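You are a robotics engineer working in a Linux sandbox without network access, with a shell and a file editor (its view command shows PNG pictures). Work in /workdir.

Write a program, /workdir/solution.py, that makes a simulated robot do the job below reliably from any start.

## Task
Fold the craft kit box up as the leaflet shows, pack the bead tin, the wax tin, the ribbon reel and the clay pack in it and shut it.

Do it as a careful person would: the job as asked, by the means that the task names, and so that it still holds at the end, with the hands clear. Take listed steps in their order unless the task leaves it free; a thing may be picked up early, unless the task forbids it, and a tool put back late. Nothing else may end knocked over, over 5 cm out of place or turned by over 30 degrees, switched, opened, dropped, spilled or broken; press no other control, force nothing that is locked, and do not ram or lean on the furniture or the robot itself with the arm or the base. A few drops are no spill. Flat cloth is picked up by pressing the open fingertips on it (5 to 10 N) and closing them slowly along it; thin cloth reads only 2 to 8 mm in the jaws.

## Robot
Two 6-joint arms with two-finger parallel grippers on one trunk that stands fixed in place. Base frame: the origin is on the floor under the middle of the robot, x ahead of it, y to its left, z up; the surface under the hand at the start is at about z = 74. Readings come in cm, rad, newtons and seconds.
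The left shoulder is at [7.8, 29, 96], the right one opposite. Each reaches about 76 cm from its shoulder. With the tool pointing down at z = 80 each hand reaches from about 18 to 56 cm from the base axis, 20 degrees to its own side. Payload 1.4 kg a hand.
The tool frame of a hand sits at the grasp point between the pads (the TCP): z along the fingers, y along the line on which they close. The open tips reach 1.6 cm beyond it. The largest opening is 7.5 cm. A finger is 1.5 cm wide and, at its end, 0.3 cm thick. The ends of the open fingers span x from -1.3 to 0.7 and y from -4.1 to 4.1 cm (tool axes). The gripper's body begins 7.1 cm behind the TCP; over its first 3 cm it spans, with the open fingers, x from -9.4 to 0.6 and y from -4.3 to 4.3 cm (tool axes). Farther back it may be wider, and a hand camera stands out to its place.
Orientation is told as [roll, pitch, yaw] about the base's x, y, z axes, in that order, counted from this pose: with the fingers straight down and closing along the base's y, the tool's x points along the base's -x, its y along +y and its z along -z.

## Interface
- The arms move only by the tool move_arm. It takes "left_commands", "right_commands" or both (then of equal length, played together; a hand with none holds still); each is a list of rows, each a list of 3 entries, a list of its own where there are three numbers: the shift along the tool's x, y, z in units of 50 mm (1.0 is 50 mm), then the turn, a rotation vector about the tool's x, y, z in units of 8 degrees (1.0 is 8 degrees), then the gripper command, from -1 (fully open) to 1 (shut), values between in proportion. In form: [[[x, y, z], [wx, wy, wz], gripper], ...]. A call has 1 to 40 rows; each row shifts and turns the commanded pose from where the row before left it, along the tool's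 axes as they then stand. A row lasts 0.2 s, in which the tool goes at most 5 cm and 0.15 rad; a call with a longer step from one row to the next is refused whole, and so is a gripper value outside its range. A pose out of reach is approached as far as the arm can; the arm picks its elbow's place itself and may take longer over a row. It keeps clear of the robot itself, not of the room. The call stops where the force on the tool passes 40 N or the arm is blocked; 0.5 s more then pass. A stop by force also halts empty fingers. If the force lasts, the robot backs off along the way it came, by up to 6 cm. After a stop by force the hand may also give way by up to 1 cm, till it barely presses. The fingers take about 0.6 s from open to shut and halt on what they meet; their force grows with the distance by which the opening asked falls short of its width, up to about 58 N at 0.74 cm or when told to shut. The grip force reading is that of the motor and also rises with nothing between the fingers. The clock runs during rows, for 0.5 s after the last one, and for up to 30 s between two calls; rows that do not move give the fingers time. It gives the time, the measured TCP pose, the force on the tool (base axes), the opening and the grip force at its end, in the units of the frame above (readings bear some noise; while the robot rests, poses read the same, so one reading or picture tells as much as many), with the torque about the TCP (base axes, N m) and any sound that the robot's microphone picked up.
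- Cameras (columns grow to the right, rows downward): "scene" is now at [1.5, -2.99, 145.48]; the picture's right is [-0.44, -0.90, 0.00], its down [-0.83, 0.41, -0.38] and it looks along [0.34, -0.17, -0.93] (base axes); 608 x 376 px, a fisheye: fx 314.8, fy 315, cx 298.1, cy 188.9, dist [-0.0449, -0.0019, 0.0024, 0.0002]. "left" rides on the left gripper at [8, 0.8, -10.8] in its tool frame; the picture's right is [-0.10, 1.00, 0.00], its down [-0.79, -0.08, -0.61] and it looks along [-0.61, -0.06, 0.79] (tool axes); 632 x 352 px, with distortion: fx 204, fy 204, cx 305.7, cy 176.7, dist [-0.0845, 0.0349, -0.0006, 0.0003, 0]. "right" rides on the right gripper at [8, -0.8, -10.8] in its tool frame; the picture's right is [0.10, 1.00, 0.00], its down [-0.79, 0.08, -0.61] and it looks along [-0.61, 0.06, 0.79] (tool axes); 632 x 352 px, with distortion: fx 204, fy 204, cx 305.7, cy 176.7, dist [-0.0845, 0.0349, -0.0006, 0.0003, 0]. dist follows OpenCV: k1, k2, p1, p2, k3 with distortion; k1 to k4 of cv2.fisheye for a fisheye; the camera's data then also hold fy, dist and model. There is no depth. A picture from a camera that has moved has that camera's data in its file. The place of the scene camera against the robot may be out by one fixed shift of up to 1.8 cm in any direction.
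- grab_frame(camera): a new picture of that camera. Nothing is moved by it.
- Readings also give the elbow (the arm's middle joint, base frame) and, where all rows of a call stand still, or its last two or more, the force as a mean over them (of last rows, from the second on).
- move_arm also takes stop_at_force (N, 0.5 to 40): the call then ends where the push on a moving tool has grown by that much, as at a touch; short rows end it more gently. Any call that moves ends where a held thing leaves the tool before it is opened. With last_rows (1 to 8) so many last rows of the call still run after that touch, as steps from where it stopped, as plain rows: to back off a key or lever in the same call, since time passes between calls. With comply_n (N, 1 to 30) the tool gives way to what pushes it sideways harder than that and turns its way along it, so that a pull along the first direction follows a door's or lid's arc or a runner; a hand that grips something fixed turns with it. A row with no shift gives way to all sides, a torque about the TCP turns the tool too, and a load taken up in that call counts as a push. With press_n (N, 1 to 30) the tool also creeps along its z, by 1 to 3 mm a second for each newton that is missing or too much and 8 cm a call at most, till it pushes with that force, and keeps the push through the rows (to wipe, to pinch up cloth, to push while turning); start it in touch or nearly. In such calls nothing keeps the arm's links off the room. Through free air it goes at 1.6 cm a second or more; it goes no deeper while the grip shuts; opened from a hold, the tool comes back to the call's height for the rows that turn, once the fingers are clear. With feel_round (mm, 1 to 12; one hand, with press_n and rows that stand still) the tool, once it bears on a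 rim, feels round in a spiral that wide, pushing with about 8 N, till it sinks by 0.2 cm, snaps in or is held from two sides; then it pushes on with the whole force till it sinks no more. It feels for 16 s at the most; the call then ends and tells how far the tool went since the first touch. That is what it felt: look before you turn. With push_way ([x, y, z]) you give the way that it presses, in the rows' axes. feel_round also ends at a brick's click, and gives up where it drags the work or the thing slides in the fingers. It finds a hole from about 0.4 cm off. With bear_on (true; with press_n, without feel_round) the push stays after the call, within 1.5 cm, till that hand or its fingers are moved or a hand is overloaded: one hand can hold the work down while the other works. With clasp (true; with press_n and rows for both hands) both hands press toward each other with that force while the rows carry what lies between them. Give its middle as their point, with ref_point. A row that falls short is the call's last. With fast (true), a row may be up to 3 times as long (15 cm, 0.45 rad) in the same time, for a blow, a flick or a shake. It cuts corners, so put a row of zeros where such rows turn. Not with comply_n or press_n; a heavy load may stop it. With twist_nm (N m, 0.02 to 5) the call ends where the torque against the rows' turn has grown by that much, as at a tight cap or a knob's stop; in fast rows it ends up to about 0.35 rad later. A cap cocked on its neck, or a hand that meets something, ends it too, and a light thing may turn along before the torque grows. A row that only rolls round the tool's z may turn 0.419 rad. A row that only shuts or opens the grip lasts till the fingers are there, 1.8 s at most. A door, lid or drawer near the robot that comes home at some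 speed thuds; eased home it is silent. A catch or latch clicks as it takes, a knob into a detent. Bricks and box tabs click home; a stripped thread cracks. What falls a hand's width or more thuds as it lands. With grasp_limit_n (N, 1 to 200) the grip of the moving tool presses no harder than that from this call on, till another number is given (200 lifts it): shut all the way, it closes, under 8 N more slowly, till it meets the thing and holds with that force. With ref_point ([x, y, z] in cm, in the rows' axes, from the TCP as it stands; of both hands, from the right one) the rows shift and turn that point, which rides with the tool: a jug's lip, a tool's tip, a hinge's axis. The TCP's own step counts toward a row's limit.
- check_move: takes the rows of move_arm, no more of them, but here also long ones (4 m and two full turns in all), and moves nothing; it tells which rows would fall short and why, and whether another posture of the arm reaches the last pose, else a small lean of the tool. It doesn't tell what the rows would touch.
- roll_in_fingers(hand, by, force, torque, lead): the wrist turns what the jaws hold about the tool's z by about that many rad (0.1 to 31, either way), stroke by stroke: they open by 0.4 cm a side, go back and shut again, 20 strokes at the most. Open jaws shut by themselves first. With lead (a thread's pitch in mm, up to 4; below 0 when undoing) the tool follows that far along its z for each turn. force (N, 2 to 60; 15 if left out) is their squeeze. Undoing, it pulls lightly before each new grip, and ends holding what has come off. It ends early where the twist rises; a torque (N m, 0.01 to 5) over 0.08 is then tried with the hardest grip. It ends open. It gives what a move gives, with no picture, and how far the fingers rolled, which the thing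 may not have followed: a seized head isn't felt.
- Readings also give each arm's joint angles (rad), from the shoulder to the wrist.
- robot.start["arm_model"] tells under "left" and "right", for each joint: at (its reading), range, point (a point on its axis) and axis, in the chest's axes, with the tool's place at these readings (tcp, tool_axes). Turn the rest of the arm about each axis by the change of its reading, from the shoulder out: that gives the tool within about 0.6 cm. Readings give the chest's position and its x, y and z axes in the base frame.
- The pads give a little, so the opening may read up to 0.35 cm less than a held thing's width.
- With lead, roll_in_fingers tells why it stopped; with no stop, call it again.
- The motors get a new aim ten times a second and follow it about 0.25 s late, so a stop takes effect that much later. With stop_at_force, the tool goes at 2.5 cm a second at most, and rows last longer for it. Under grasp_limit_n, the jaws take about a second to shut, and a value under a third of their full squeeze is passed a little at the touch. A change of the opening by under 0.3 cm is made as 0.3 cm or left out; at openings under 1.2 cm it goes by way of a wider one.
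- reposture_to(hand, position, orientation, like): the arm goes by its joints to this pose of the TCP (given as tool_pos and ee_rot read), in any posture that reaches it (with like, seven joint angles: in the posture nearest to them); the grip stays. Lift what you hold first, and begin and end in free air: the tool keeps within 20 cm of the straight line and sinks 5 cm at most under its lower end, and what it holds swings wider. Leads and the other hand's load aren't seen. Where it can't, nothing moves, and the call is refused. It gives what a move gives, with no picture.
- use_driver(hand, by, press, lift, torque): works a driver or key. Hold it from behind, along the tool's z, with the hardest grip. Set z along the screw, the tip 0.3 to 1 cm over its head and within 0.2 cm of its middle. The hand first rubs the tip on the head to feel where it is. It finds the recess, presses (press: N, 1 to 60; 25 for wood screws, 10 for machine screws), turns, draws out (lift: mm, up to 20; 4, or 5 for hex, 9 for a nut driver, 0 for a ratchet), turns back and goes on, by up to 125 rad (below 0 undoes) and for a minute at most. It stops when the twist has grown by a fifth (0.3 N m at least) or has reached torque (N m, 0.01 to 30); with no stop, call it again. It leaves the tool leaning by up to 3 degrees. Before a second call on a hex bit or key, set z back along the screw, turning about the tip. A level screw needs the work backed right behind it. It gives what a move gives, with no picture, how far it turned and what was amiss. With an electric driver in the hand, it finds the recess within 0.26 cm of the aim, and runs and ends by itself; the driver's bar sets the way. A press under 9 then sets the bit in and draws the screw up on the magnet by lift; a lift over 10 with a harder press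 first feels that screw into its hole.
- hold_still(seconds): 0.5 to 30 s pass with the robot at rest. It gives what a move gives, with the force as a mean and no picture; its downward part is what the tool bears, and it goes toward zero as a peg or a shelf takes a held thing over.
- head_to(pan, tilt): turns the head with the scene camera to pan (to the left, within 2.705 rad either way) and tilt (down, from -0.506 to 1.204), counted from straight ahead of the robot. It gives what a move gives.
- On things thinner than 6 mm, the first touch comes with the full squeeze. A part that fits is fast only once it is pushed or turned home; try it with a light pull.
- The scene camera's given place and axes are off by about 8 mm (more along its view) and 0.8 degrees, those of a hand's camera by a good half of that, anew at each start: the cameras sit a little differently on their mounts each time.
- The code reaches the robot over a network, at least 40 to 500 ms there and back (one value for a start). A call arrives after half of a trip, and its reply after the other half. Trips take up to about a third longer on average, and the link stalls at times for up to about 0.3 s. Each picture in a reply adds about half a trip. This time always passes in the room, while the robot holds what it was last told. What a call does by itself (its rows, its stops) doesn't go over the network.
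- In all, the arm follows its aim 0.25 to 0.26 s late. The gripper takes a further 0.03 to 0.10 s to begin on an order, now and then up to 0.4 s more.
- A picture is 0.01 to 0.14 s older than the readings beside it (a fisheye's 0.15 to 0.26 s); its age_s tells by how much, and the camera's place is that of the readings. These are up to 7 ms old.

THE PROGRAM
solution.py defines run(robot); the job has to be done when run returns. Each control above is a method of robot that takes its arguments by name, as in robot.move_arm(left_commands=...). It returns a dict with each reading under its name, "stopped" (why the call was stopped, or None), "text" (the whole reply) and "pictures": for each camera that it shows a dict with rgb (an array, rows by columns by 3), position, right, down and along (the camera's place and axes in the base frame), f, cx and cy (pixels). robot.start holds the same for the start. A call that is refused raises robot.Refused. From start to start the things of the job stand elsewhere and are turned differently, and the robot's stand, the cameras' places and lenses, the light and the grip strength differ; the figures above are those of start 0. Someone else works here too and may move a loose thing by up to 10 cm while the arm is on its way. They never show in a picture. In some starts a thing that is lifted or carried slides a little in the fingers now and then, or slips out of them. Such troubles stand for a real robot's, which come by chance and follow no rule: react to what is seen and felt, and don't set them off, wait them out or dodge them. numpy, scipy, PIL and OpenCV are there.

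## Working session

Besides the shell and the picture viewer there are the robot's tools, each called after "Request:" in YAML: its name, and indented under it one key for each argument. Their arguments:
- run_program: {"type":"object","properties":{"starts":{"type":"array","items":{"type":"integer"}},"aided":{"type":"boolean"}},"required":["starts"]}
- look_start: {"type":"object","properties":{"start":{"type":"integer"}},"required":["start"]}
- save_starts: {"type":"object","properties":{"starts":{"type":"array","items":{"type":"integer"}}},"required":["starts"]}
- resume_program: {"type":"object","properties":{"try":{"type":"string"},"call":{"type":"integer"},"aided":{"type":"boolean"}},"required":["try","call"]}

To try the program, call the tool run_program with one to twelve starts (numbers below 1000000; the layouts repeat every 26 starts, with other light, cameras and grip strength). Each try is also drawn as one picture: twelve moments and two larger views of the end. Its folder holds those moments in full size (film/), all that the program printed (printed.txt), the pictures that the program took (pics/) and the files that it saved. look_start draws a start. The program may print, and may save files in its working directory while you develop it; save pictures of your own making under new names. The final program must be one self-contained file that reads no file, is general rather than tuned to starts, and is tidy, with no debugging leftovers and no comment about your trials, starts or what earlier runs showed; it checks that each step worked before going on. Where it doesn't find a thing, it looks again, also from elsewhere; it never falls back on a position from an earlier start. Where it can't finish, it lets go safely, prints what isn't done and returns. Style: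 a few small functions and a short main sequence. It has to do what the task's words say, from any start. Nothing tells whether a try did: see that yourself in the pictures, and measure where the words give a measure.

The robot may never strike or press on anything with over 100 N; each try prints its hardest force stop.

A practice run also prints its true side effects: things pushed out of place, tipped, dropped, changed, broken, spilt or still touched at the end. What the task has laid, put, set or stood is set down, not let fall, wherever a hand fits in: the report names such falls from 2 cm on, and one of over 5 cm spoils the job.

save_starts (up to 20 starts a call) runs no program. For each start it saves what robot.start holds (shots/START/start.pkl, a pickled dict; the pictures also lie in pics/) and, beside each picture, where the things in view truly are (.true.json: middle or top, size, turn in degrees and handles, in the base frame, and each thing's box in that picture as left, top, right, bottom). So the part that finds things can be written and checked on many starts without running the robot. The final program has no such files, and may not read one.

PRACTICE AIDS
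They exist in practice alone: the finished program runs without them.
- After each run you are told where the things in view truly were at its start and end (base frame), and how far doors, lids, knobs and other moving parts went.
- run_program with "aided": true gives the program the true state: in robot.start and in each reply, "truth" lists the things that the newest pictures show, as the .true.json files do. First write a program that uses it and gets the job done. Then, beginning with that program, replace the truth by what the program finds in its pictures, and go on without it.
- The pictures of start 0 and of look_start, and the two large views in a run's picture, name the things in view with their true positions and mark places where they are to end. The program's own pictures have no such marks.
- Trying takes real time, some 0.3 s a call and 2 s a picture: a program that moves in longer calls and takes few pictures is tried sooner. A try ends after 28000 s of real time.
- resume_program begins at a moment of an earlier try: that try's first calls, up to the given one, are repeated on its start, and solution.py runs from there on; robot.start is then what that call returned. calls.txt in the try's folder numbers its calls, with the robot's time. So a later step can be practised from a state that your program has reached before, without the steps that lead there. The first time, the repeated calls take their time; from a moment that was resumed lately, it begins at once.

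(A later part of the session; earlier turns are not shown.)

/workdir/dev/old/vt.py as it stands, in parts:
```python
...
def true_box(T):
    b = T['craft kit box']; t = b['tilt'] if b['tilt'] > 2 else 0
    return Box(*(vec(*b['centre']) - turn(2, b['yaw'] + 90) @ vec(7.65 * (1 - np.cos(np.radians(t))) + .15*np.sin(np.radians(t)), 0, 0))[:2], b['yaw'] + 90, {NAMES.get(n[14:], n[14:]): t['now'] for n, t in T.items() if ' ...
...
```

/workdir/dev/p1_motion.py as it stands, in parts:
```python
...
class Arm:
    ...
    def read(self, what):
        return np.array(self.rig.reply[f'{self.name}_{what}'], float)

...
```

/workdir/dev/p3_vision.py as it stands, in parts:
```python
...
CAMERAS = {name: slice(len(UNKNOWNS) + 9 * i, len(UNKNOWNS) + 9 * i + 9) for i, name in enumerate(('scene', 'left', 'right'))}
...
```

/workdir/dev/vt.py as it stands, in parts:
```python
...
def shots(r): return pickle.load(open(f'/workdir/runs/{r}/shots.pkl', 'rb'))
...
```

```bash
cd /workdir; awk '$1>=150 && $1<=175' runs/056_start19/moves.txt | cut -c1-200; echo; awk '$1>=142 && $1<=168' runs/056_start23/moves.txt | cut -c1-200; echo;  awk '$1>=228 && $1<=256' runs/056_start1/moves.txt | cut -c1-200
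```

```text
150 l rows 7 t317.5 at 52.4,25.4,82.5 miss -0.1,-0.1,0.2 lead -0.1,0.2,-0.6 2 deg want 0,0,0 F -3,1,1 w4.0/4.0 g0 [54.6 14.7 y-3] 
152 l rows 10 t320.9 at 52.2,24.0,76.4 miss -0.0,-0.2,-0.0 lead -0.5,-0.2,-1.2 2 deg want 0,0,0 F -1,-0,4 w0.2/0.0 g60 [54.7 14.8 y-3] LS84
153 l rows 3 t322.1 at 52.2,24.0,76.2 miss -0.1,-0.2,-0.2 lead -1.7,0.3,-4.8 4 deg want 0,-0,-12 F -4,1,14 w0.2/0.0 g60 [54.7 14.8 y-3] 
154 r rows 21 t327.1 at 42.5,3.3,81.4 miss -0.3,-0.2,-0.3 lead -0.4,0.1,-0.9 1 deg want 0,0,0 F 0,1,1 w0.0/0.0 g45 [54.7 14.8 y-3] 
156 r rows 25 t333.0 at 47.7,12.0,77.2 miss 0.5,1.0,0.7 lead -0.4,-1.1,-1.5 4 deg want 0,0,0 F -2,-1,0 w0.0/0.0 g45 [54.7 14.8 y-2] RS74 rfe44
157 r rows 13 t336.1 at 45.5,10.7,82.3 miss 0.1,-0.1,-0.2 lead 0.0,0.5,1.7 1 deg want 0,0,0 F 0,-0,-1 w0.0/0.0 g46 [54.7 14.8 y-2] rfe33
160 l rows 10 t341.0 at 52.1,24.3,82.1 miss -0.2,-0.4,-0.4 lead 0.5,0.3,1.7 2 deg want 0,0,0 F 0,-0,-1 w3.0/3.0 g0 [54.7 14.8 y-3] LS79
164 r rows 21 t346.6 at 28.7,-28.2,98.0 miss -0.3,-0.2,0.0 lead -0.6,0.3,0.1 1 deg want 0,0,0 F 2,0,0 w0.0/0.0 g46 [54.7 14.8 y-3] 
165 l rows 3 t347.9 at 51.5,24.7,81.8 miss -0.7,-0.2,-0.6 lead 0.5,0.3,1.2 2 deg want 0,0,0 F 3,-1,-0 w4.0/4.0 g0 [54.7 14.8 y-3] 
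167 l rows 9 t351.1 at 52.1,24.0,76.3 miss 0.0,-0.2,-0.1 lead -0.6,-0.2,-1.1 2 deg want 0,0,0 F 1,1,6 w0.2/0.0 g60 [54.8 15.0 y-2] LS84
168 l rows 3 t352.3 at 52.1,24.1,76.2 miss 0.0,-0.1,-0.3 lead -1.7,0.2,-4.7 4 deg want -0,0,-12 F -1,2,14 w0.2/0.0 g60 [54.8 15.0 y-2] 
169 r rows 22 t357.3 at 42.5,3.2,81.2 miss -0.2,-0.3,-0.5 lead -0.5,0.2,-0.7 1 deg want 0,0,0 F 1,-0,0 w0.0/0.0 g45 [54.8 15.0 y-2] 
171 r rows 25 t363.1 at 47.8,11.8,77.3 miss 0.4,0.9,0.8 lead -0.3,-1.0,-1.6 4 deg want 0,0,0 F -1,-3,1 w0.0/0.0 g46 [54.8 15.0 y-2] rfe45
172 r rows 13 t366.3 at 45.5,10.5,82.1 miss -0.1,-0.1,-0.3 lead 0.2,0.4,1.8 2 deg want 0,0,0 F 1,-0,-0 w0.0/0.0 g46 [54.8 15.0 y-2] rfe33
175 l rows 10 t371.8 at 51.9,24.3,82.3 miss -0.3,-0.4,-0.1 lead 0.5,0.3,1.4 2 deg want 0,0,0 F 3,-0,-1 w3.0/3.0 g0 [54.8 15.0 y-2] LS79

142 l rows 9 t344.3 at 28.7,28.2,98.2 miss -0.3,0.2,0.2 lead -0.5,-0.3,-0.1 1 deg want 0,0,0 F 1,0,0 w7.5/7.5 g0 [43.3 11.4 y-32] 
143 r rows 22 t349.5 at 39.7,2.0,82.4 miss 0.1,0.2,-0.0 lead 0.1,0.6,-0.4 1 deg want 0,0,0 F -2,-2,-0 w4.0/4.0 g0 [43.3 11.4 y-32] 
145 r rows 9 t353.3 at 39.6,2.1,76.3 miss -0.1,0.0,-0.2 lead -0.6,-0.2,-1.1 1 deg want 0,0,0 F 0,-1,2 w0.2/0.0 g56 [43.3 11.0 y-34] 
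146 r rows 4 t354.9 at 39.4,2.2,76.0 miss -0.4,0.0,-0.4 lead -3.3,-2.5,-4.8 9 deg want -0,0,-12 F 0,-1,14 w0.2/0.0 g55 [43.3 11.0 y-34] 
147 l rows 15 t358.7 at 38.5,27.9,81.3 miss -0.4,0.1,-0.4 lead -0.0,-0.3,-0.3 2 deg want 0,0,0 F -0,-1,1 w0.0/0.0 g39 [43.3 11.0 y-34] 
149 l rows 18 t363.7 at 37.9,18.6,76.1 miss -0.9,-0.2,-0.4 lead 0.1,0.2,-0.3 2 deg want 0,0,0 F 1,0,0 w0.0/0.0 g39 [43.3 11.0 y-34] LS80 lfe17
150 l rows 12 t366.9 at 37.8,20.2,82.7 miss 0.3,0.2,0.3 lead 0.2,-0.1,0.6 1 deg want 0,0,0 F 1,-0,-1 w0.0/0.0 g39 [43.3 11.0 y-34] lfe13
153 r rows 10 t372.6 at 39.5,1.8,82.2 miss 0.1,0.1,-0.3 lead -0.1,0.4,1.5 1 deg want 0,0,0 F 0,1,-1 w3.0/3.0 g0 [43.3 11.0 y-34] 
157 l rows 20 t380.8 at 29.0,28.1,98.1 miss -0.0,0.1,0.1 lead -0.0,-0.0,0.7 2 deg want 0,0,0 F 0,-0,-1 w0.0/0.0 g39 [43.3 11.0 y-34] 
158 r rows 3 t382.3 at 38.9,1.0,81.8 miss -0.6,-0.3,-0.6 lead 0.2,0.1,1.1 2 deg want 0,0,0 F 2,1,0 w4.0/4.0 g0 [43.3 11.0 y-34] 
160 r rows 10 t386.2 at 39.4,1.8,76.2 miss -0.3,0.0,-0.2 lead -0.3,-0.4,-1.1 1 deg want 0,0,0 F 0,-1,3 w0.2/0.0 g56 [43.3 10.7 y-35] 
161 r rows 4 t387.8 at 39.2,1.8,76.0 miss -0.5,0.1,-0.4 lead -3.0,-2.6,-4.7 9 deg want -0,0,-12 F 1,-1,15 w0.2/0.0 g56 [43.3 10.7 y-35] 
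162 l rows 16 t391.8 at 38.9,27.5,81.2 miss -0.4,0.1,-0.5 lead -0.1,-0.2,-0.2 2 deg want 0,0,0 F 1,-0,1 w0.0/0.0 g39 [43.3 10.7 y-35] 
164 l rows 18 t396.8 at 37.8,18.4,76.1 miss -1.0,-0.2,-0.4 lead 0.2,0.2,-0.3 2 deg want 0,0,0 F 1,1,0 w0.0/0.0 g39 [43.3 10.7 y-35] lfe18
165 l rows 12 t400.0 at 37.8,20.1,82.8 miss 0.4,0.2,0.3 lead 0.2,-0.1,0.5 1 deg want 0,0,0 F 0,-1,-2 w0.0/0.0 g40 [43.3 10.7 y-35] lfe13
168 r rows 10 t405.8 at 39.3,1.4,82.2 miss -0.2,0.1,-0.2 lead 0.2,0.3,1.5 1 deg want 0,0,0 F 1,-0,-0 w3.0/3.0 g0 [43.3 10.7 y-35] 

229 l rows 12 t499.8 at 29.0,27.9,98.2 miss -0.0,-0.1,0.2 lead -0.0,0.3,0.6 2 deg want 0,0,0 F -1,-0,-1 w3.0/3.0 g0 [36.4 -2.8 y115] 
230 r rows 26 t505.7 at 28.7,-10.2,82.1 miss -0.1,0.1,-0.1 lead 0.2,-0.1,0.3 2 deg want 0,0,0 F 0,2,0 w4.0/4.0 g0 [36.4 -2.8 y115] 
232 r rows 10 t509.4 at 29.6,-8.6,76.4 miss 0.0,0.1,-0.0 lead 0.6,0.1,-0.2 1 deg want 0,0,0 F -2,0,2 w0.2/0.0 g55 [36.6 -2.7 y115] LS85
233 r rows 3 t510.7 at 29.4,-8.6,76.3 miss -0.1,0.1,-0.2 lead -1.4,-2.0,-2.0 6 deg want 0,-0,-12 F -2,-1,10 w0.2/0.0 g55 [36.6 -2.7 y115] 
234 l rows 12 t513.8 at 42.9,13.4,81.3 miss -0.1,0.3,-0.4 lead 0.6,-0.7,-0.2 1 deg want 0,0,0 F -2,1,0 w0.0/0.0 g41 [36.6 -2.7 y115] 
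236 l rows 26 t520.1 at 35.0,6.4,75.2 miss -2.5,0.5,-1.3 lead 2.4,-0.6,1.7 6 deg want 0,0,0 F -3,3,0 w0.0/0.0 g42 [36.7 -2.8 y114] RS84 rbe42
237 l rows 18 t524.4 at 37.1,7.6,82.3 miss 0.1,-0.0,-0.2 lead 0.4,-0.1,1.2 1 deg want 0,0,0 F -0,-0,-1 w0.0/0.0 g43 [36.9 -2.9 y113] RS70 rbe23
240 r rows 10 t529.6 at 30.0,-10.2,82.5 miss 0.3,0.2,0.2 lead 0.2,0.1,0.7 1 deg want 0,0,0 F -0,0,-1 w3.0/3.0 g0 [36.8 -2.9 y114] LS79
244 l rows 16 t535.0 at 28.8,27.8,98.0 miss -0.2,-0.2,0.0 lead 0.1,0.6,0.8 2 deg want 0,0,0 F -0,-1,0 w0.0/0.0 g42 [36.8 -2.9 y114] 
245 r rows 3 t536.3 at 29.4,-10.2,82.5 miss 0.0,-0.1,0.2 lead 0.1,0.3,0.5 1 deg want 0,0,0 F 1,-0,1 w4.0/4.0 g0 [36.8 -2.9 y114] 
247 r rows 9 t539.8 at 29.5,-9.1,76.2 miss -0.1,-0.1,-0.3 lead -0.2,-0.5,-0.6 1 deg want 0,0,0 F -1,0,3 w0.2/0.0 g55 [36.8 -2.9 y113] LS85
248 r rows 3 t541.1 at 29.4,-9.1,76.0 miss -0.3,-0.2,-0.4 lead -2.3,-2.6,-2.3 7 deg want -0,0,-12 F 0,1,13 w0.2/0.0 g54 [36.8 -2.9 y113] 
249 l rows 13 t544.4 at 43.3,13.0,81.6 miss -0.1,0.4,-0.1 lead -0.3,-0.6,-0.9 1 deg want 0,0,0 F -0,1,1 w0.0/0.0 g42 [36.8 -2.9 y113] 
251 l rows 26 t551.0 at 35.9,6.0,75.4 miss -2.2,0.4,-1.1 lead 2.1,-0.4,1.5 5 deg want 0,0,0 F -2,2,0 w0.0/0.0 g42 [37.0 -3.0 y113] RS76 rbe43
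252 l rows 18 t555.3 at 37.8,7.3,82.2 miss 0.2,-0.2,-0.3 lead 0.3,0.1,1.3 1 deg want 0,0,0 F 0,-0,-1 w0.0/0.0 g41 [37.0 -3.1 y112] RS66 rbe27
255 r rows 10 t560.5 at 30.0,-10.5,82.5 miss 0.2,0.1,0.3 lead 0.3,0.1,0.6 1 deg want 0,0,0 F -1,0,-0 w3.0/3.0 g0 [37.0 -3.1 y112] LS79
```

```bash
cd /workdir; ls runs/056_start19 | head -30; cat dev/truth.py dev/vt.py dev/mont.py; grep -n "^def \|^class " dev/old/vz.py
```

```text
calls.txt
cp_sides.pkl
film
film.png
log.txt
look000l.jpg
look000s.jpg
look001l.jpg
look002l.jpg
look002s.jpg
look003l.jpg
look004l.jpg
look004s.jpg
look005l.jpg
look006l.jpg
look006s.jpg
look007l.jpg
look007s.jpg
look008l.jpg
look009l.jpg
look009s.jpg
look010l.jpg
look011l.jpg
look011s.jpg
look012l.jpg
look013l.jpg
look013s.jpg
look014l.jpg
look015l.jpg
look015s.jpg
np.set_printoptions(legacy="1.25", precision=1, suppress=True, linewidth=200)
NAMES = {'front wall': 'front', 'wall top': 'top', 'inner wall': 'inner', 'back wall': 'back', 'left lid wing': 'left wing', 'right lid wing': 'right wing', 'lid flap': 'tuck'}
SHORT = {'front': 'F', 'top': 'T', 'inner': 'I', 'right side': 'RS', 'left side': 'LS', 'right front ear': 'rfe', 'left front ear': 'lfe', 'right back ear': 'rbe', 'left back ear': 'lbe', 'back': 'B', 'lid': 'L', 'left wing': 'lw', 'tuck': 'tk', 'right wing': 'rw', 'base': 'b'}
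def true_box(T):
    b = T['craft kit box']; t = b['tilt'] if b['tilt'] > 2 else 0
    return Box(*(vec(*b['centre']) - turn(2, b['yaw'] + 90) @ vec(7.65 * (1 - np.cos(np.radians(t))) + .15*np.sin(np.radians(t)), 0, 0))[:2], (b['yaw'] + 270) % 360 - 180, {NAMES.get(n[14:], n[14:]): t['now'] for n, t in T.items() if 'now' in t}, t)
def draw(box, view, k=1, text=''):
    im = cv2.resize(view.picture['rgb'][..., ::-1], None, fx=k, fy=k, interpolation=cv2.INTER_CUBIC)
    pts, out, panel, rim = seen_edges(box.frames(), view)
    for p, r in zip(view.pixels(pts), rim): cv2.circle(im, tuple(int(x) for x in np.round(((p + .5) * k - .5) * 8)), 7, (255, 0, 0) if r else (0, 200, 0), -1, cv2.LINE_AA, 3)
    cv2.putText(im, text, (5, 20), 0, .6, (0, 255, 0), 2); return im
import glob,pickle,sys,time,json
for f in sorted(glob.glob('/workdir/dev/p[0-5]_*.py')): exec(compile(open(f).read(),f,'exec'))
exec(open('/workdir/dev/truth.py').read())
class Replay(Rig):
    def __init__(s, r): s.reply = r; s.arms = s.left, s.right = Arm(s, 'left'), Arm(s, 'right')
    def picture(s, camera): return s.P if hasattr(s, 'P') else s.reply['pictures'][camera]
    def at(s, shot): s.reply, s.P = shot['r'], shot['P']; return shot['camera']
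def start(st): return pickle.load(open(f'/workdir/shots/{st}/start.pkl','rb'))
LAY=pickle.load(open('/workdir/tmp/lay.pkl','rb'))
def sheet(ims, cols, f='tmp/a.png'):
    h, w = ims[0].shape[:2]; ims = [cv2.resize(i, (w, h)) for i in ims]; ims += [ims[0] * 0] * (-len(ims) % cols)
    cv2.imwrite(f, np.vstack([np.hstack(ims[i:i + cols]) for i in range(0, len(ims), cols)]))
def shots(r): return pickle.load(open(f'/workdir/runs/{r}/shots.pkl', 'rb'))
def views_of(s): return [View(*v[:4], v[4] if len(v[4]) == 70 else np.insert(v[4], [29, 63], v[4][[29, 63]], 0)) for v in s['views']]
def sight_of(s):
    g = Sight(type('R', (), dict(arms=()))); g.box, g.errors, g.doubt = Box(*s['pre'][0]), *s['pre'][1:]; g.guesses = s['guesses']; return g
import cv2, numpy as np, sys, glob
# usage: mont.py out cols scale files...
out, cols, sc = sys.argv[1], int(sys.argv[2]), float(sys.argv[3])
ims=[]
for f in sys.argv[4:]:
    im=cv2.imread(f)
    if 'left' in f.split('/')[-1] or 'right' in f.split('/')[-1]: im=cv2.rotate(im,cv2.ROTATE_180)
    c=np.zeros((376,632,3),np.uint8)
    if im.shape[0]>376 or im.shape[1]>632: 
        k=min(376/im.shape[0],632/im.shape[1]); im=cv2.resize(im,None,fx=k,fy=k,interpolation=cv2.INTER_AREA)
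    c[:im.shape[0],:im.shape[1]]=im[:376,:632]
    c=cv2.resize(c,None,fx=sc,fy=sc,interpolation=cv2.INTER_CUBIC if sc>1 else cv2.INTER_AREA)
    cv2.putText(c,f.split('/')[-1][:-4],(5,18),0,0.55,(0,255,0),2)
    ims.append(c)
while len(ims)%cols: ims.append(np.zeros_like(ims[0]))
cv2.imwrite(out,np.vstack([np.hstack(ims[i:i+cols]) for i in range(0,len(ims),cols)]))
4:def proj(P,X):
12:def rect(P,o,a,b,ra,rb,sc,grid=2):
```

```bash
cd /workdir; cd runs/056_start23; python3 ../../dev/mont.py ../../tmp/a.png 3 0.8 look026l.jpg look026s.jpg look027r.jpg look028l.jpg look029l.jpg look029s.jpg look040l.jpg look041l.jpg look041s.jpg look044l.jpg look044s.jpg look048l.jpg; cd ../..; python3 - <<'E'
exec(open('dev/vt.py').read())
S=shots('056_start23')
for i in range(20,52):
    s=S[i]; b=true_box(s['T']); B=s['box']; e=s['errors']
    print(i,''.join(v[0][0] for v in s['views']),s['ok'],np.round([B[0]-b.x,B[1]-b.y,B[2]-b.yaw],1),'S',e[CAMERAS['scene']][[0,1,2,6,7,8]],'L',e[CAMERAS['left']],'R',e[CAMERAS['right']])
E
```

```text
20 ls True [-1.2 -0.2  0.1] S [-0.4  0.7  0.5  0.1 -0.2 -0.4] L [ 0.3 -0.9 -0.1  4.7  2.5  0.6  0.3 -0.9 -1.1] R [-0.2  0.8  1.   0.4  1.2 -2.2  0.  -0.1 -0.1]
21 l True [-1.4 -0.3  0.1] S [-0.4  0.8  0.5  0.1 -0.2 -0.4] L [ 0.3 -0.8 -0.1  4.6  2.4  0.6  0.4 -0.9 -1. ] R [-0.2  0.8  1.   0.4  1.2 -2.2  0.  -0.1 -0.1]
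22 ls True [-1.2 -0.2  0.2] S [-0.4  0.8  0.5  0.2 -0.2 -0.4] L [ 0.3 -0.9 -0.1  4.8  2.4  0.5  0.5 -0.8 -1.1] R [-0.2  0.8  1.   0.4  1.2 -2.2  0.  -0.1 -0.1]
23 l True [-1.3 -0.3 -0.1] S [-0.5  0.8  0.5  0.2 -0.2 -0.4] L [ 0.3 -0.9 -0.1  4.8  2.1  0.7  0.6 -0.7 -1. ] R [-0.2  0.8  1.   0.4  1.2 -2.2  0.  -0.1 -0.1]
24 ls True [-1.2 -0.2  0.8] S [-0.5  0.8  0.5  0.2 -0.2 -0.3] L [ 0.3 -0.8 -0.2  4.9  2.   0.7  0.7 -0.8 -1.2] R [-0.2  0.8  1.   0.4  1.2 -2.2  0.  -0.1 -0.1]
25 l True [-1.3 -0.3  0.8] S [-0.5  0.8  0.5  0.2 -0.2 -0.3] L [ 0.3 -0.8 -0.2  4.9  2.   0.8  0.8 -0.8 -1.2] R [-0.2  0.8  1.   0.4  1.2 -2.2  0.  -0.1 -0.1]
26 ls True [-1.2 -0.1 -0.1] S [-0.5  0.8  0.5  0.2 -0.2 -0.3] L [ 0.3 -0.8 -0.2  5.   1.9  0.7  0.8 -0.8 -1.3] R [-0.2  0.8  1.   0.4  1.2 -2.2  0.  -0.1 -0.1]
27 r True [-1.3 -0.2 -0.6] S [-0.5  0.8  0.5  0.1 -0.2 -0.3] L [ 0.4 -0.8 -0.2  4.9  1.9  0.7  0.8 -0.8 -1.3] R [-0.3  0.8  0.9  0.6  1.  -2.5  0.1 -0.1  0. ]
28 l True [-1.1 -0.1  0.7] S [-0.5  0.8  0.5  0.2 -0.2 -0.4] L [ 0.4 -0.6 -0.5  4.8  2.1  0.8  0.5 -0.6 -1.2] R [-0.4  0.8  0.9  0.6  1.  -2.4  0.1 -0.1  0. ]
29 ls True [-1.1 -0.2  0.7] S [-0.5  0.7  0.5  0.1 -0.3 -0.4] L [ 0.4 -0.5 -0.3  5.   2.2  1.   0.4 -0.5 -1. ] R [-0.3  0.8  0.9  0.6  1.1 -2.5  0.1 -0.1  0.1]
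30 lrs True [-1.2 -0.3  0.6] S [-0.5  0.7  0.5  0.2 -0.2 -0.4] L [ 0.4 -0.4 -0.3  4.9  2.3  1.   0.4 -0.4 -0.8] R [-0.4  0.8  0.9  0.6  1.1 -2.6  0.1 -0.1  0. ]
31 r True [-1.2 -0.2  0.4] S [-0.5  0.7  0.5  0.1 -0.2 -0.4] L [ 0.4 -0.4 -0.3  4.9  2.3  1.   0.4 -0.5 -0.8] R [-0.3  0.8  0.9  0.7  1.2 -2.6  0.1 -0.2  0.1]
32 l True [-1.3  0.   0.9] S [-0.5  0.7  0.5  0.1 -0.2 -0.4] L [ 0.4 -0.5 -0.3  5.   2.3  1.1  0.4 -0.4 -0.8] R [-0.3  0.8  0.9  0.7  1.2 -2.5  0.1 -0.2  0.1]
33 ls True [-1.1 -0.2  0.7] S [-0.5  0.7  0.5  0.1 -0.3 -0.4] L [ 0.4 -0.4 -0.2  5.2  2.3  1.2  0.4 -0.4 -0.8] R [-0.3  0.8  0.9  0.7  1.2 -2.5  0.1 -0.2  0.1]
34 lrs True [-1.3 -0.3  0.6] S [-0.5  0.7  0.5  0.1 -0.2 -0.4] L [ 0.4 -0.4 -0.3  5.2  2.4  1.2  0.5 -0.4 -0.7] R [-0.4  0.8  0.9  0.7  1.2 -2.6  0.1 -0.2  0.1]
35 r True [-1.3 -0.2  0.5] S [-0.5  0.7  0.5  0.1 -0.2 -0.4] L [ 0.4 -0.4 -0.3  5.2  2.4  1.2  0.5 -0.4 -0.7] R [-0.4  0.8  0.9  0.7  1.2 -2.6  0.1 -0.2  0.2]
36 l True [-1.3 -0.   1.1] S [-0.5  0.7  0.5  0.1 -0.2 -0.4] L [ 0.4 -0.4 -0.3  5.3  2.3  1.2  0.5 -0.4 -0.6] R [-0.3  0.8  0.9  0.7  1.2 -2.5  0.1 -0.2  0.2]
37 ls True [-1.2 -0.2  0.6] S [-0.5  0.7  0.5  0.1 -0.2 -0.4] L [ 0.4 -0.4 -0.2  5.5  2.3  1.3  0.5 -0.4 -0.6] R [-0.3  0.8  0.9  0.7  1.3 -2.5  0.1 -0.2  0.2]
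38 lrs True [-1.3 -0.2  0.5] S [-0.5  0.7  0.5  0.1 -0.2 -0.4] L [ 0.4 -0.4 -0.2  5.5  2.4  1.3  0.5 -0.4 -0.5] R [-0.4  0.8  0.9  0.7  1.3 -2.5  0.1 -0.2  0.2]
39 r True [-1.3 -0.2  0.4] S [-0.5  0.7  0.5  0.1 -0.2 -0.4] L [ 0.4 -0.4 -0.2  5.4  2.4  1.3  0.5 -0.4 -0.5] R [-0.4  0.8  0.9  0.7  1.2 -2.6  0.1 -0.2  0.2]
40 l True [-1.4 -0.1  1. ] S [-0.5  0.7  0.5  0.1 -0.2 -0.4] L [ 0.4 -0.4 -0.3  5.5  2.3  1.3  0.5 -0.4 -0.5] R [-0.4  0.8  0.9  0.7  1.2 -2.5  0.1 -0.2  0.2]
41 ls True [-1.2 -0.2  0.6] S [-0.5  0.7  0.5  0.1 -0.2 -0.4] L [ 0.4 -0.4 -0.2  5.6  2.4  1.3  0.5 -0.4 -0.5] R [-0.4  0.8  0.9  0.7  1.2 -2.5  0.1 -0.2  0.2]
42 lrs True [-1.3 -0.3  0.5] S [-0.5  0.7  0.5  0.1 -0.2 -0.4] L [ 0.4 -0.4 -0.2  5.6  2.4  1.3  0.6 -0.5 -0.4] R [-0.4  0.8  0.9  0.6  1.2 -2.5  0.1 -0.2  0.2]
43 l True [-1.5 -0.2  0.9] S [-0.5  0.7  0.5  0.1 -0.2 -0.5] L [ 0.4 -0.3  0.2  4.4  2.4  1.3  0.8 -0.5 -0.5] R [-0.3  0.8  0.9  0.6  1.2 -2.6  0.1 -0.2  0.1]
44 ls True [ 2.8 -2.   2.1] S [-0.5  0.7  0.5  0.1 -0.2 -0.5] L [ 0.4 -0.3  0.2  4.5  2.5  1.3  0.8 -0.5 -0.5] R [-0.3  0.8  0.9  0.6  1.2 -2.6  0.1 -0.2  0.1]
45 l True [ 2.6 -2.2  2. ] S [-0.5  0.7  0.5  0.1 -0.1 -0.5] L [ 0.4 -0.3  0.2  4.4  2.5  1.1  0.8 -0.4 -0.5] R [-0.3  0.8  0.9  0.6  1.2 -2.5  0.1 -0.2  0.1]
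46 ls True [1.6 0.3 1.2] S [-0.5  0.7  0.5  0.1 -0.2 -0.5] L [ 0.4 -0.3  0.2  4.6  2.5  0.4  0.7 -0.6 -0.5] R [-0.3  0.8  0.9  0.5  1.2 -2.4  0.  -0.2  0.2]
47 r True [ 1.  -0.1  1. ] S [-0.5  0.7  0.2 -0.1 -0.2 -0.4] L [ 0.7 -0.3  0.2  4.7  2.4  0.3  0.5 -0.6 -0.5] R [-0.1  0.   1.9 -0.1  1.  -1.7  0.3 -0.3  0.2]
48 l True [ 0.7 -0.5 -0.4] S [-0.5  0.7  0.  -0.1 -0.1 -0.4] L [ 0.6  0.1 -0.   4.6  2.  -0.   0.7 -0.6 -0.2] R [-0.1  0.1  1.9 -0.   1.2 -1.4  0.3 -0.3  0.2]
49 ls True [-1.2 -0.7 -0.3] S [-0.5  0.7  0.  -0.2 -0.  -0.5] L [ 0.6  0.1  0.2  4.7  2.1 -0.   0.6 -0.5 -0.1] R [-0.   0.1  1.8  0.1  1.1 -1.3  0.2 -0.3  0.2]
50 l True [-1.5 -0.7 -0.1] S [-0.5  0.7  0.  -0.2 -0.1 -0.5] L [ 0.6  0.   0.2  4.3  2.1  0.3  0.9 -0.4 -0.1] R [-0.   0.1  1.8  0.   1.1 -1.4  0.2 -0.3  0.2]
51 ls True [-1.5 -0.8 -0.3] S [-0.5  0.7  0.  -0.2 -0.1 -0.5] L [ 0.6  0.   0.2  4.2  2.3  0.4  1.  -0.3 -0.1] R [-0.   0.1  1.8  0.   1.1 -1.4  0.2 -0.3  0.2]
```

View /workdir/tmp/a.png

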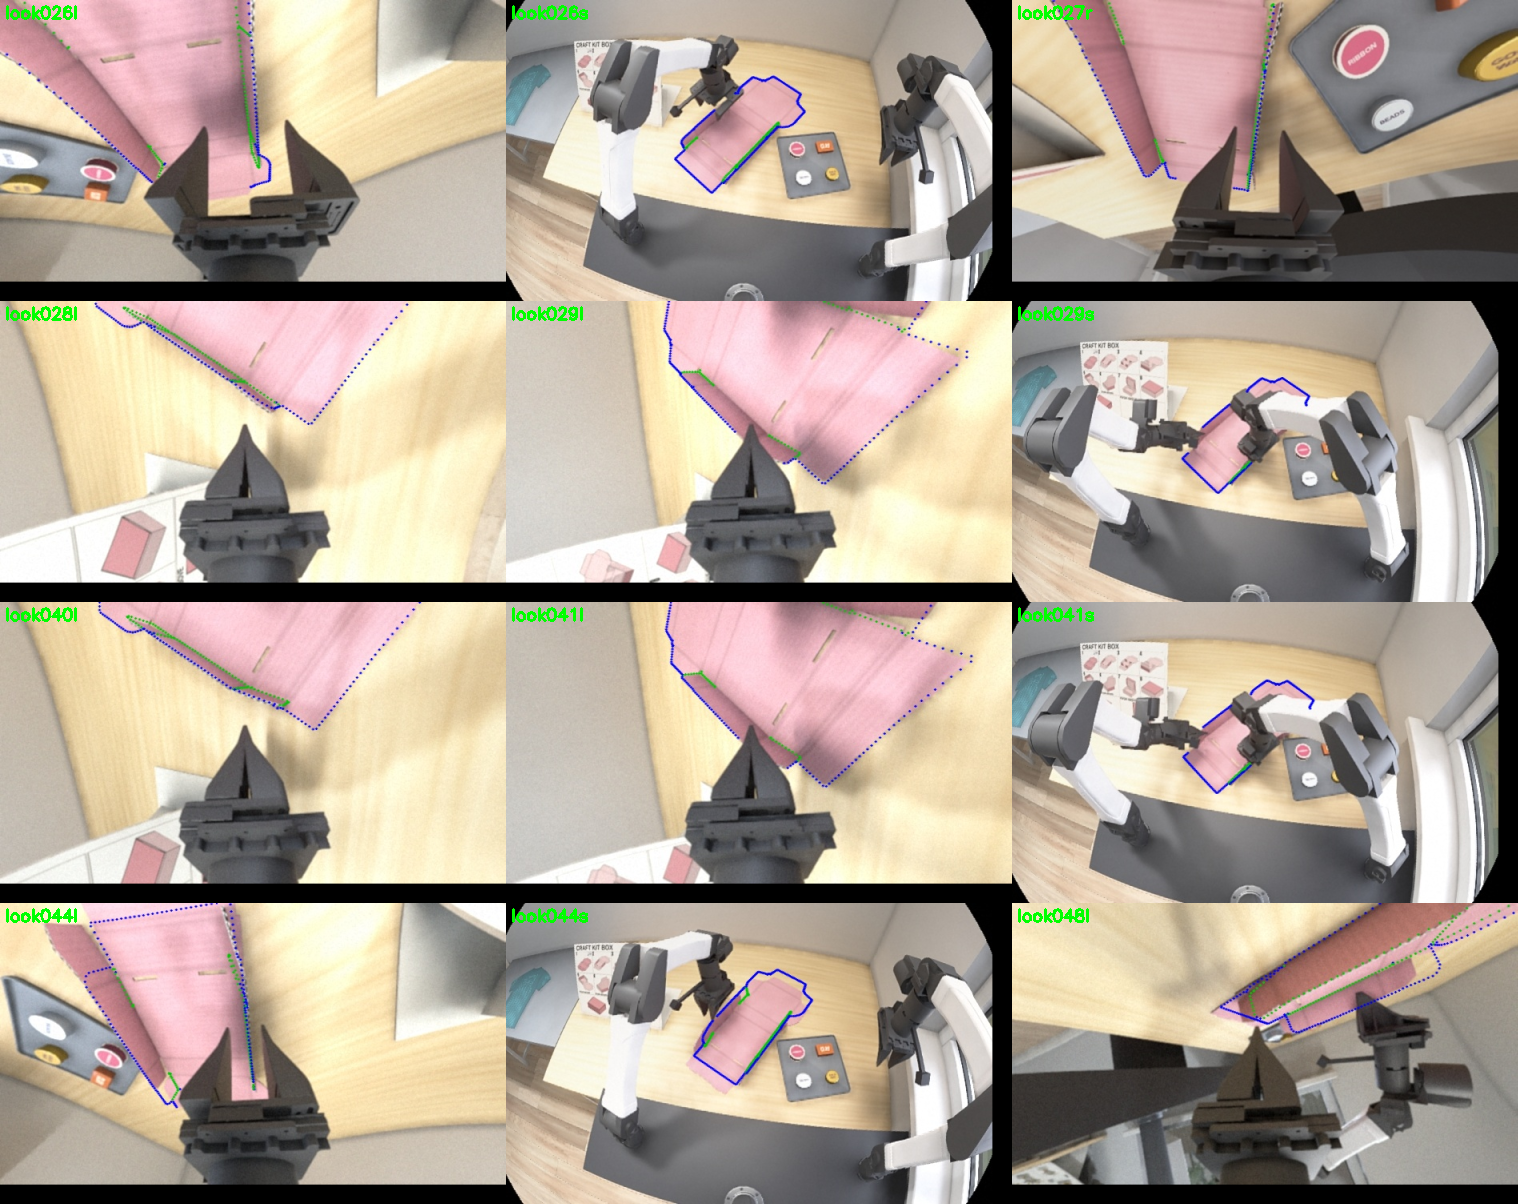

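```bash
cd /workdir; awk '$1>=244 && $1<=290' runs/056_start23/moves.txt | cut -c1-190; echo; awk '$1>=228' runs/056_start0/moves.txt | cut -c1-190; sed -n 1,5p runs/056_start23/calls.txt; cat dev/x4.py dev/reg.py
```

```text
246 r rows 14 t590.6 at 28.7,-27.9,98.0 miss -0.3,0.1,-0.0 lead -0.6,-0.1,0.2 1 deg want 0,0,0 F 1,1,0 w3.0/3.0 g0 [50.3 12.5 y-29] 
247 l rows 24 t596.2 at 55.2,20.2,81.9 miss -0.7,0.4,-0.3 lead 0.3,-0.3,-1.0 1 deg want 0,0,0 F -1,0,1 w4.0/4.0 g0 [50.3 12.5 y-29] 
249 l rows 10 t600.2 at 56.2,18.6,76.6 miss 0.1,-0.0,0.2 lead -0.6,-0.3,-1.2 1 deg want 0,0,0 F 1,1,5 w0.2/0.0 g56 [50.4 12.6 y-29] LS85
250 l rows 4 t601.8 at 56.1,18.6,76.2 miss 0.0,0.1,-0.2 lead -3.8,0.6,-5.3 9 deg want -0,0,-12 F 2,-0,15 w0.2/0.0 g56 [50.4 12.6 y-29] 
251 r rows 36 t609.8 at 33.0,6.8,81.6 miss -0.2,-0.3,-0.1 lead -0.1,-0.1,-1.1 1 deg want 0,0,0 F 0,0,1 w0.0/0.0 g43 [50.4 12.6 y-29] 
253 r rows 18 t614.8 at 40.0,12.4,76.9 miss -0.2,0.7,0.4 lead 0.4,-1.0,-1.0 3 deg want 0,0,0 F -2,-2,1 w0.0/0.0 g43 [50.4 12.6 y-29] rfe86
254 r rows 12 t618.0 at 38.4,12.1,81.9 miss -0.1,-0.2,-0.6 lead 0.1,0.5,2.1 2 deg want 0,0,0 F 0,1,-1 w0.0/0.0 g43 [50.4 12.6 y-29] RS82 rfe53
257 r rows 8 t622.3 at 37.1,11.9,82.1 miss 3.0,1.1,0.1 lead -3.4,-1.0,-0.9 13 deg want 0,0,0 F -2,-2,1 w6.4/6.4 g0 [50.4 12.6 y-29] 
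260 l rows 2 t625.7 at 56.0,18.6,76.6 miss 0.0,-0.0,0.4 lead -0.0,0.0,-0.4 0 deg want 0,0,0 F -2,1,0 w4.0/4.0 g0 [50.4 12.6 y-29] LS82
261 l rows 5 t627.5 at 56.3,18.6,85.8 miss 0.4,-0.1,-0.2 lead -0.2,0.0,1.6 1 deg want 0,0,0 F -1,-0,-1 w4.0/4.0 g0 [50.4 12.6 y-29] 
262 r rows 2 t628.7 at 37.2,11.8,82.1 miss 0.1,-0.0,0.1 lead -0.1,0.0,-0.1 0 deg want 0,0,0 F 1,1,0 w6.4/6.4 g0 [50.4 12.6 y-29] 
263 r rows 2 t629.8 at 37.3,12.0,85.2 miss 0.2,0.1,-0.8 lead -0.1,0.1,2.3 1 deg want 0,0,0 F 0,0,1 w6.4/6.4 g0 [50.4 12.6 y-29] 
265 l rows 2 t632.3 at 55.9,18.6,85.8 miss 0.0,-0.0,0.0 lead -0.0,0.0,-0.0 0 deg want 0,0,0 F 0,-1,-0 w4.0/4.0 g0 [50.4 12.6 y-29] 
266 l rows 1 t633.3 at 56.2,18.6,86.9 miss 0.3,-0.1,0.9 lead -0.3,0.0,-0.5 1 deg want 0,0,0 F 0,-0,-1 w4.0/4.0 g0 [50.4 12.6 y-29] 
267 r rows 2 t634.5 at 37.2,11.8,85.1 miss -0.1,-0.2,-0.1 lead 0.1,0.2,0.1 1 deg want 0,0,0 F -0,2,0 w6.4/6.4 g0 [50.4 12.6 y-29] 
268 r rows 1 t635.5 at 37.2,11.6,85.3 miss -0.1,-0.4,-0.7 lead 0.2,0.6,2.1 2 deg want 0,0,0 F -1,0,-0 w6.4/6.4 g0 [50.4 12.6 y-29] 
270 l rows 2 t638.0 at 56.1,18.5,87.0 miss 0.0,-0.0,0.0 lead -0.0,-0.0,-0.0 0 deg want 0,0,0 F -1,0,-0 w4.0/4.0 g0 [50.4 12.6 y-29] 
271 l rows 1 t638.9 at 56.1,18.5,87.0 miss 0.0,-0.0,0.1 lead 0.0,0.0,-0.1 0 deg want 0,0,0 F -0,0,-1 w4.0/4.0 g0 [50.4 12.6 y-29] 
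272 r rows 2 t640.1 at 37.2,11.6,85.3 miss 0.0,0.0,-0.1 lead -0.0,-0.0,0.1 0 deg want 0,0,0 F 0,-0,-0 w6.4/6.4 g0 [50.4 12.6 y-29] 
273 r rows 1 t641.1 at 37.1,11.4,85.4 miss -0.1,-0.2,-0.6 lead 0.2,0.4,1.7 2 deg want 0,0,0 F -1,-1,-1 w6.4/6.4 g0 [50.4 12.6 y-29] 
275 l rows 2 t643.5 at 56.1,18.5,87.0 miss 0.0,0.0,0.0 lead -0.0,-0.0,-0.0 0 deg want 0,0,0 F 0,0,-0 w4.0/4.0 g0 [50.4 12.6 y-29] 
276 l rows 1 t644.5 at 56.1,18.5,87.1 miss 0.0,0.0,0.0 lead -0.0,-0.0,-0.0 0 deg want 0,0,0 F 0,-0,-1 w4.0/4.0 g0 [50.4 12.6 y-29] 
277 r rows 2 t645.7 at 37.1,11.3,85.4 miss -0.0,-0.1,-0.0 lead 0.0,0.1,0.0 0 deg want 0,0,0 F -2,-2,-1 w6.4/6.4 g0 [50.4 12.6 y-29] 
278 r rows 1 t646.9 at 36.9,10.9,85.6 miss -0.2,-0.5,-0.4 lead 0.3,0.6,1.5 2 deg want 0,0,0 F -0,-2,-1 w6.4/6.4 g0 [50.4 12.6 y-29] 
282 r rows 36 t657.1 at 28.7,-27.9,97.7 miss -0.3,0.1,-0.3 lead -0.5,-0.1,0.4 1 deg want 0,0,0 F 1,-0,0 w6.4/6.4 g0 [50.4 12.6 y-29] 
283 l rows 4 t658.7 at 54.7,19.9,81.9 miss -0.9,0.3,-0.4 lead 0.5,0.0,-1.0 1 deg want 0,0,0 F 1,-0,1 w4.0/4.0 g0 [50.4 12.6 y-29] 
285 l rows 9 t662.5 at 55.9,18.6,77.1 miss -0.1,0.1,0.6 lead -0.4,-0.2,-2.0 2 deg want 0,0,0 F 1,1,4 w0.2/0.0 g56 [50.4 12.5 y-29] LS85
286 l rows 3 t663.8 at 55.8,18.6,76.7 miss -0.2,0.1,0.3 lead -3.7,0.7,-6.1 9 deg want -0,0,-12 F 1,1,13 w0.2/0.0 g56 [50.4 12.5 y-29] 
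287 r rows 34 t671.4 at 35.1,9.8,82.6 miss 0.8,-1.1,0.6 lead -0.7,1.7,-1.0 5 deg want 0,0,0 F -0,-2,0 w6.4/6.4 g0 [50.4 12.5 y-29] 
290 l rows 2 t674.8 at 55.9,18.6,77.1 miss 0.0,-0.0,0.4 lead -0.0,-0.0,-0.4 0 deg want 0,0,0 F -2,1,0 w4.0/4.0 g0 [50.4 12.5 y-29] LS82

228 l rows 17 t533.8 at 28.9,28.2,98.2 miss -0.1,0.2,0.2 lead 0.0,-0.3,0.7 1 deg want 0,0,0 F -1,-1,0 w6.0/6.0 g0 [53.3 18.1 y0] 
229 r rows 10 t536.6 at 49.6,8.0,81.1 miss -0.2,0.2,-0.2 lead -0.2,-0.5,-1.3 2 deg want 0,0,0 F -0,-1,0 w4.0/4.0 g0 [53.3 18.1 y0] 
231 r rows 9 t540.4 at 52.7,9.6,77.3 miss 0.4,0.4,0.9 lead -0.7,-0.4,-1.6 2 deg want 0,0,0 F -2,-3,2 w0.2/0.0 g59 [53.3 18.4 y-1] RS92
232 r rows 8 t543.0 at 47.9,9.8,80.1 miss -0.2,0.2,-0.6 lead -0.2,-0.5,1.1 1 deg want 0,0,0 F 2,3,-2 w3.0/3.0 g0 [53.3 18.4 y-1] RS84
233 r rows 20 t547.8 at 28.9,-27.9,98.1 miss -0.1,0.1,0.1 lead -0.8,-0.2,0.0 1 deg want 0,0,0 F 1,-0,-0 w3.0/3.0 g0 [53.3 18.4 y-1] 
234 l rows 17 t552.1 at 51.8,27.7,81.3 miss -0.8,0.3,-0.6 lead 0.3,0.2,-0.6 1 deg want 0,0,0 F -0,0,1 w4.0/4.0 g0 [53.3 18.4 y-1] 
236 l rows 9 t555.8 at 53.8,27.0,76.2 miss -0.3,0.2,-0.3 lead -0.4,-0.3,-1.0 1 deg want 0,0,0 F 0,1,2 w0.2/0.0 g58 [53.4 19.0 y-1] LS90
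237 l rows 5 t557.6 at 53.4,26.9,75.7 miss -0.7,0.2,-0.8 lead -9.1,0.3,-6.9 19 deg want -0,0,-18 F -2,-0,21 w0.2/0.0 g58 [53.4 19.0 y-1] 
238 r rows 17 t561.8 at 34.3,18.4,88.5 miss -0.4,0.2,0.1 lead 0.7,0.4,-0.2 2 deg want 0,0,0 F -1,-3,0 w0.0/0.0 g44 [53.4 19.0 y-1] 
240 l rows 10 t565.1 at 56.4,26.7,78.6 miss 1.2,-0.0,0.5 lead -1.4,-0.2,-1.0 4 deg want 0,0,0 F -3,-0,0 w0.2/0.0 g58 [55.2 18.6 y-1 t15] B8
241 r rows 7 t567.4 at 33.2,18.2,82.8 miss -0.0,-0.3,-0.2 lead -0.3,-0.2,-1.3 1 deg want 0,0,0 F 0,1,1 w0.0/0.0 g44 [54.6 18.6 y0 t16] 
242 l rows 22 t572.5 at 54.4,26.8,76.5 miss 0.3,0.1,0.0 lead -0.2,-0.2,0.6 2 deg want 0,0,0 F 3,-1,1 w0.2/0.0 g58 [54.3 18.7 y2] F73 T8 I6 B-1 lfe88
242 r rows 22 t572.5 at 43.2,18.6,83.1 miss 0.3,0.3,0.6 lead 0.9,-1.1,-1.3 2 deg want 2,-0,0 F -1,1,2 w0.0/0.0 g44 [54.3 18.7 y2] 
243 l rows 5 t574.3 at 53.6,26.8,75.8 miss -0.5,-0.0,-0.7 lead -8.2,0.4,-5.5 18 deg want 0,0,-18 F 6,-0,13 w0.2/0.0 g58 [54.0 18.8 y2] F74
244 r rows 3 t575.7 at 45.9,18.3,83.2 miss 0.2,0.1,0.4 lead 1.4,-1.1,-1.1 2 deg want 3,-0,-1 F -5,-1,1 w0.0/0.0 g44 [54.0 18.8 y2] F91 lfe90 rfe91
245 r rows 2 t576.9 at 46.8,18.4,82.6 miss -0.1,0.1,0.4 lead 1.3,-1.9,-2.5 4 deg want 3,-0,-3 F -6,-2,4 w0.0/0.0 g44 [54.0 18.8 y2] T21 I13
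246 r rows 2 t578.2 at 47.3,18.5,82.4 miss -0.7,0.3,1.2 lead 0.2,-2.6,-5.3 5 deg want 2,-0,-3 F -10,-7,12 w3.0/3.0 g0 [54.2 19.0 y3] T24 lfe92
247 r rows 2 t579.4 at 47.3,18.5,82.3 miss -0.6,0.2,1.1 lead 0.4,-3.1,-6.1 6 deg want 5,2,-6 F -10,-8,14 w3.0/3.0 g0 [54.3 19.0 y3] 
248 r rows 1 t580.3 at 47.4,18.5,82.3 miss -0.5,0.2,1.1 lead 0.6,-3.5,-6.8 7 deg want 7,4,-9 F -13,-8,14 w3.0/3.0 g0 [54.3 19.1 y4] 
249 r rows 1 t581.3 at 47.4,18.5,82.3 miss -0.5,0.3,1.1 lead 0.7,-3.1,-6.4 6 deg want 7,4,-9 F -11,-6,14 w3.0/3.0 g0 [54.3 19.1 y4] I11
250 r rows 2 t582.5 at 47.8,19.0,82.2 miss -0.6,0.8,2.3 lead -0.8,-3.6,-8.1 9 deg want 4,3,-8 F -13,-10,18 w4.8/4.8 g0 [54.8 19.8 y6] T26
251 r rows 1 t583.5 at 47.9,19.0,82.2 miss -0.6,0.8,2.2 lead -0.5,-3.9,-8.5 9 deg want 6,4,-9 F -14,-11,18 w4.8/4.8 g0 [54.9 19.9 y7] 
252 r rows 1 t584.5 at 47.9,19.0,82.2 miss -0.6,0.8,2.2 lead -0.2,-3.7,-8.1 8 deg want 7,4,-9 F -15,-10,18 w4.8/4.8 g0 [54.9 19.9 y7] 
253 r rows 1 t585.5 at 48.0,19.1,82.2 miss -0.4,0.9,2.2 lead -0.1,-3.7,-7.8 8 deg want 7,4,-9 F -15,-10,17 w4.8/4.8 g0 [55.0 20.0 y7] lfe90
254 r rows 2 t586.7 at 48.3,19.8,82.2 miss -0.3,1.5,3.5 lead -0.9,-3.6,-8.3 10 deg want 4,3,-7 F -12,-11,15 w4.8/4.8 g0 [55.3 20.8 y9] 
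257 l rows 2 t590.4 at 54.5,29.3,76.3 miss 0.6,0.7,0.5 lead -0.5,-0.6,-0.5 2 deg want 0,0,0 F -1,2,2 w4.0/4.0 g0 [55.6 21.3 y10] I10 LS88
258 l rows 6 t592.3 at 54.3,28.8,86.1 miss 0.4,0.2,0.1 lead -0.0,-0.2,1.3 1 deg want 0,0,0 F -0,-0,-1 w4.0/4.0 g0 [61.8 22.7 y12] F57 T13 I2 LS78 lfe82 rfe88
259 r rows 2 t593.5 at 46.4,20.4,81.8 miss 0.0,0.3,0.5 lead -0.0,-0.3,-0.5 1 deg want 0,0,0 F 1,0,-0 w4.8/4.8 g0 [61.8 22.7 y12] 
260 r rows 3 t594.9 at 46.4,20.4,86.0 miss 0.1,0.3,-0.0 lead 0.1,-0.1,1.7 0 deg want 0,0,0 F -1,-1,-0 w4.8/4.8 g0 [62.0 22.7 y12] F52
261 l rows 12 t598.1 at 28.6,28.1,97.9 miss -0.4,0.1,-0.1 lead -0.4,-0.3,0.2 1 deg want 0,0,0 F 1,1,0 w4.0/4.0 g0 [62.0 22.7 y12] 
262 r rows 23 t603.5 at 28.7,-28.2,98.0 miss -0.3,-0.2,0.0 lead -0.5,-0.1,0.1 1 deg want 0,0,0 F 0,0,0 w4.8/4.8 g0 [62.0 22.7 y12] 
1 1.4 s head_to
2 1.6 s grab_frame
3 2.1 s grab_frame
4 3.3 s reposture_to
5 5.7 s move_arm
import re
def run(robot):
    rig = Rig(robot); rng = np.random.default_rng(1); out = []
    for arm in rig.arms: arm.anchor(); arm.go(arm.home._replace(width=3), step=3)
    def row(a, b):
        return [(a[1].T @ (b[0] - a[0]) / 5).tolist(), (Rotation.from_matrix(a[1].T @ b[1]).as_rotvec() / np.radians(8)).tolist(), .2]
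    zero = [[0, 0, 0], [0, 0, 0], .2]
    def joint_path(arm, q1, n):
        q0 = inverse(arm.side, *arm.aim); ps = [arm.aim] + [forward(arm.side, q0 + (q1 - q0) * t)[:2] for t in np.linspace(0, 1, n + 1)[1:]]
        return [row(a, b) for a, b in zip(ps, ps[1:])]
    def rnd(side):
        return pose(rng.uniform(0, 45), yaw=rng.uniform(-180, 180), heading=rng.uniform(-120, 120) - side * 20) @ DOWN
    t0 = time.time()
    while len(out) < 420 and time.time() - t0 < 420:
        a, b = rig.arms[::rng.choice([1, -1])]
        pa = vec(rng.uniform(28, 58), rng.uniform(-12, 22) * a.side, rng.uniform(78, 84)); Ra = rnd(a.side); qa = inverse(a.side, pa, Ra)
        if slack(qa) < .15: continue
        Rb = rnd(b.side); d = turn(2, rng.uniform(-80, 80)) @ vec(0, b.side, 0); z = rng.uniform(0, 6) * Z
        ps = np.array([pa + z + d * r for r in np.arange(34, 2, -1.)]); qs = inverse(b.side, ps, np.tile(Rb, (len(ps), 1, 1)))
        A = arm_balls(a.side, qa, 3); gaps = np.array([apart(A, arm_balls(b.side, q, 3)) for q in qs])
        ok = np.nonzero(gaps < -2)[0]
        if gaps[0] < 10 or not len(ok) or slack(qs[:ok[0] + 1]).min() < .12: continue
        first = np.nonzero(gaps > 10)[0]; first = first[first < ok[0]][-1]; ps, qs = ps[first:ok[0] + 1], qs[first:ok[0] + 1]
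        ra = joint_path(a, qa, 4) + [zero] * (3 + len(ps)); rb = [zero] * 4 + joint_path(b, qs[0], 4) + [row((p, Rb), (p2, Rb)) for p, p2 in zip(ps, ps[1:])]
        try: text = robot.check_move(**{a.name + '_commands': ra, b.name + '_commands': rb})['text']
        except robot.Refused as e: text = 'REFUSED ' + str(e)
        out.append((a.side, qa, qs, text))
    pickle.dump(out, open('probe.pkl', 'wb'))
# regression of saved looks against truth: reg.py run-glob...
exec(open('/workdir/dev/vt.py').read())
errs = []
for pat in sys.argv[1:]:
  for d in sorted(glob.glob('/workdir/runs/' + pat)):
    r = d.split('/')[-1]; out = []
    for i, s in enumerate(shots(r)):
        keys = {k.replace('_', ' ') for q in s['guesses'] for k in q}
        if not keys or 'craft kit box' not in s['T']: continue
        g = sight_of(s); ok = g.update(views_of(s)); b = true_box(s['T'])
        for k in keys:
            if not any(NAMES.get(m[14:], m[14:]) == k and t['when'] >= s['cp']['n'] - 3 for m, t in s['T'].items()): continue
            e = g.box.angles[k] - b.angles[k]; errs.append(e)
            if abs(e) > 5 or not ok: out.append('#%d%s %s %d/%d' % (i, '' if ok else '!', SHORT[k], g.box.angles[k], b.angles[k]))
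    if out: print(r, *out)
print(len(errs), 'median', np.median(errs).round(1), 'p50,80,95', np.percentile(np.abs(errs), (50, 80, 95)))
```

```bash
cd /workdir; cd runs/056_start23; python3 ../../dev/mont.py ../../tmp/a.png 3 0.8 look057s.jpg look058s.jpg look059s.jpg ../056_start0/look05[2-9]*.jpg; ls ../056_start0/look05[2-9]*.jpg
```

```text
../056_start0/look052l.jpg
../056_start0/look052r.jpg
../056_start0/look052s.jpg
../056_start0/look053r.jpg
../056_start0/look054l.jpg
../056_start0/look055r.jpg[ WARN:0@0.018] global loadsave.cpp:275 findDecoder imread_('look059s.jpg'): can't open/read file: check file path/integrity
Traceback (most recent call last):
  File "/workdir/runs/056_start23/../../dev/mont.py", line 9, in <module>
    if im.shape[0]>376 or im.shape[1]>632:
       ^^^^^^^^
AttributeError: 'NoneType' object has no attribute 'shape'
```

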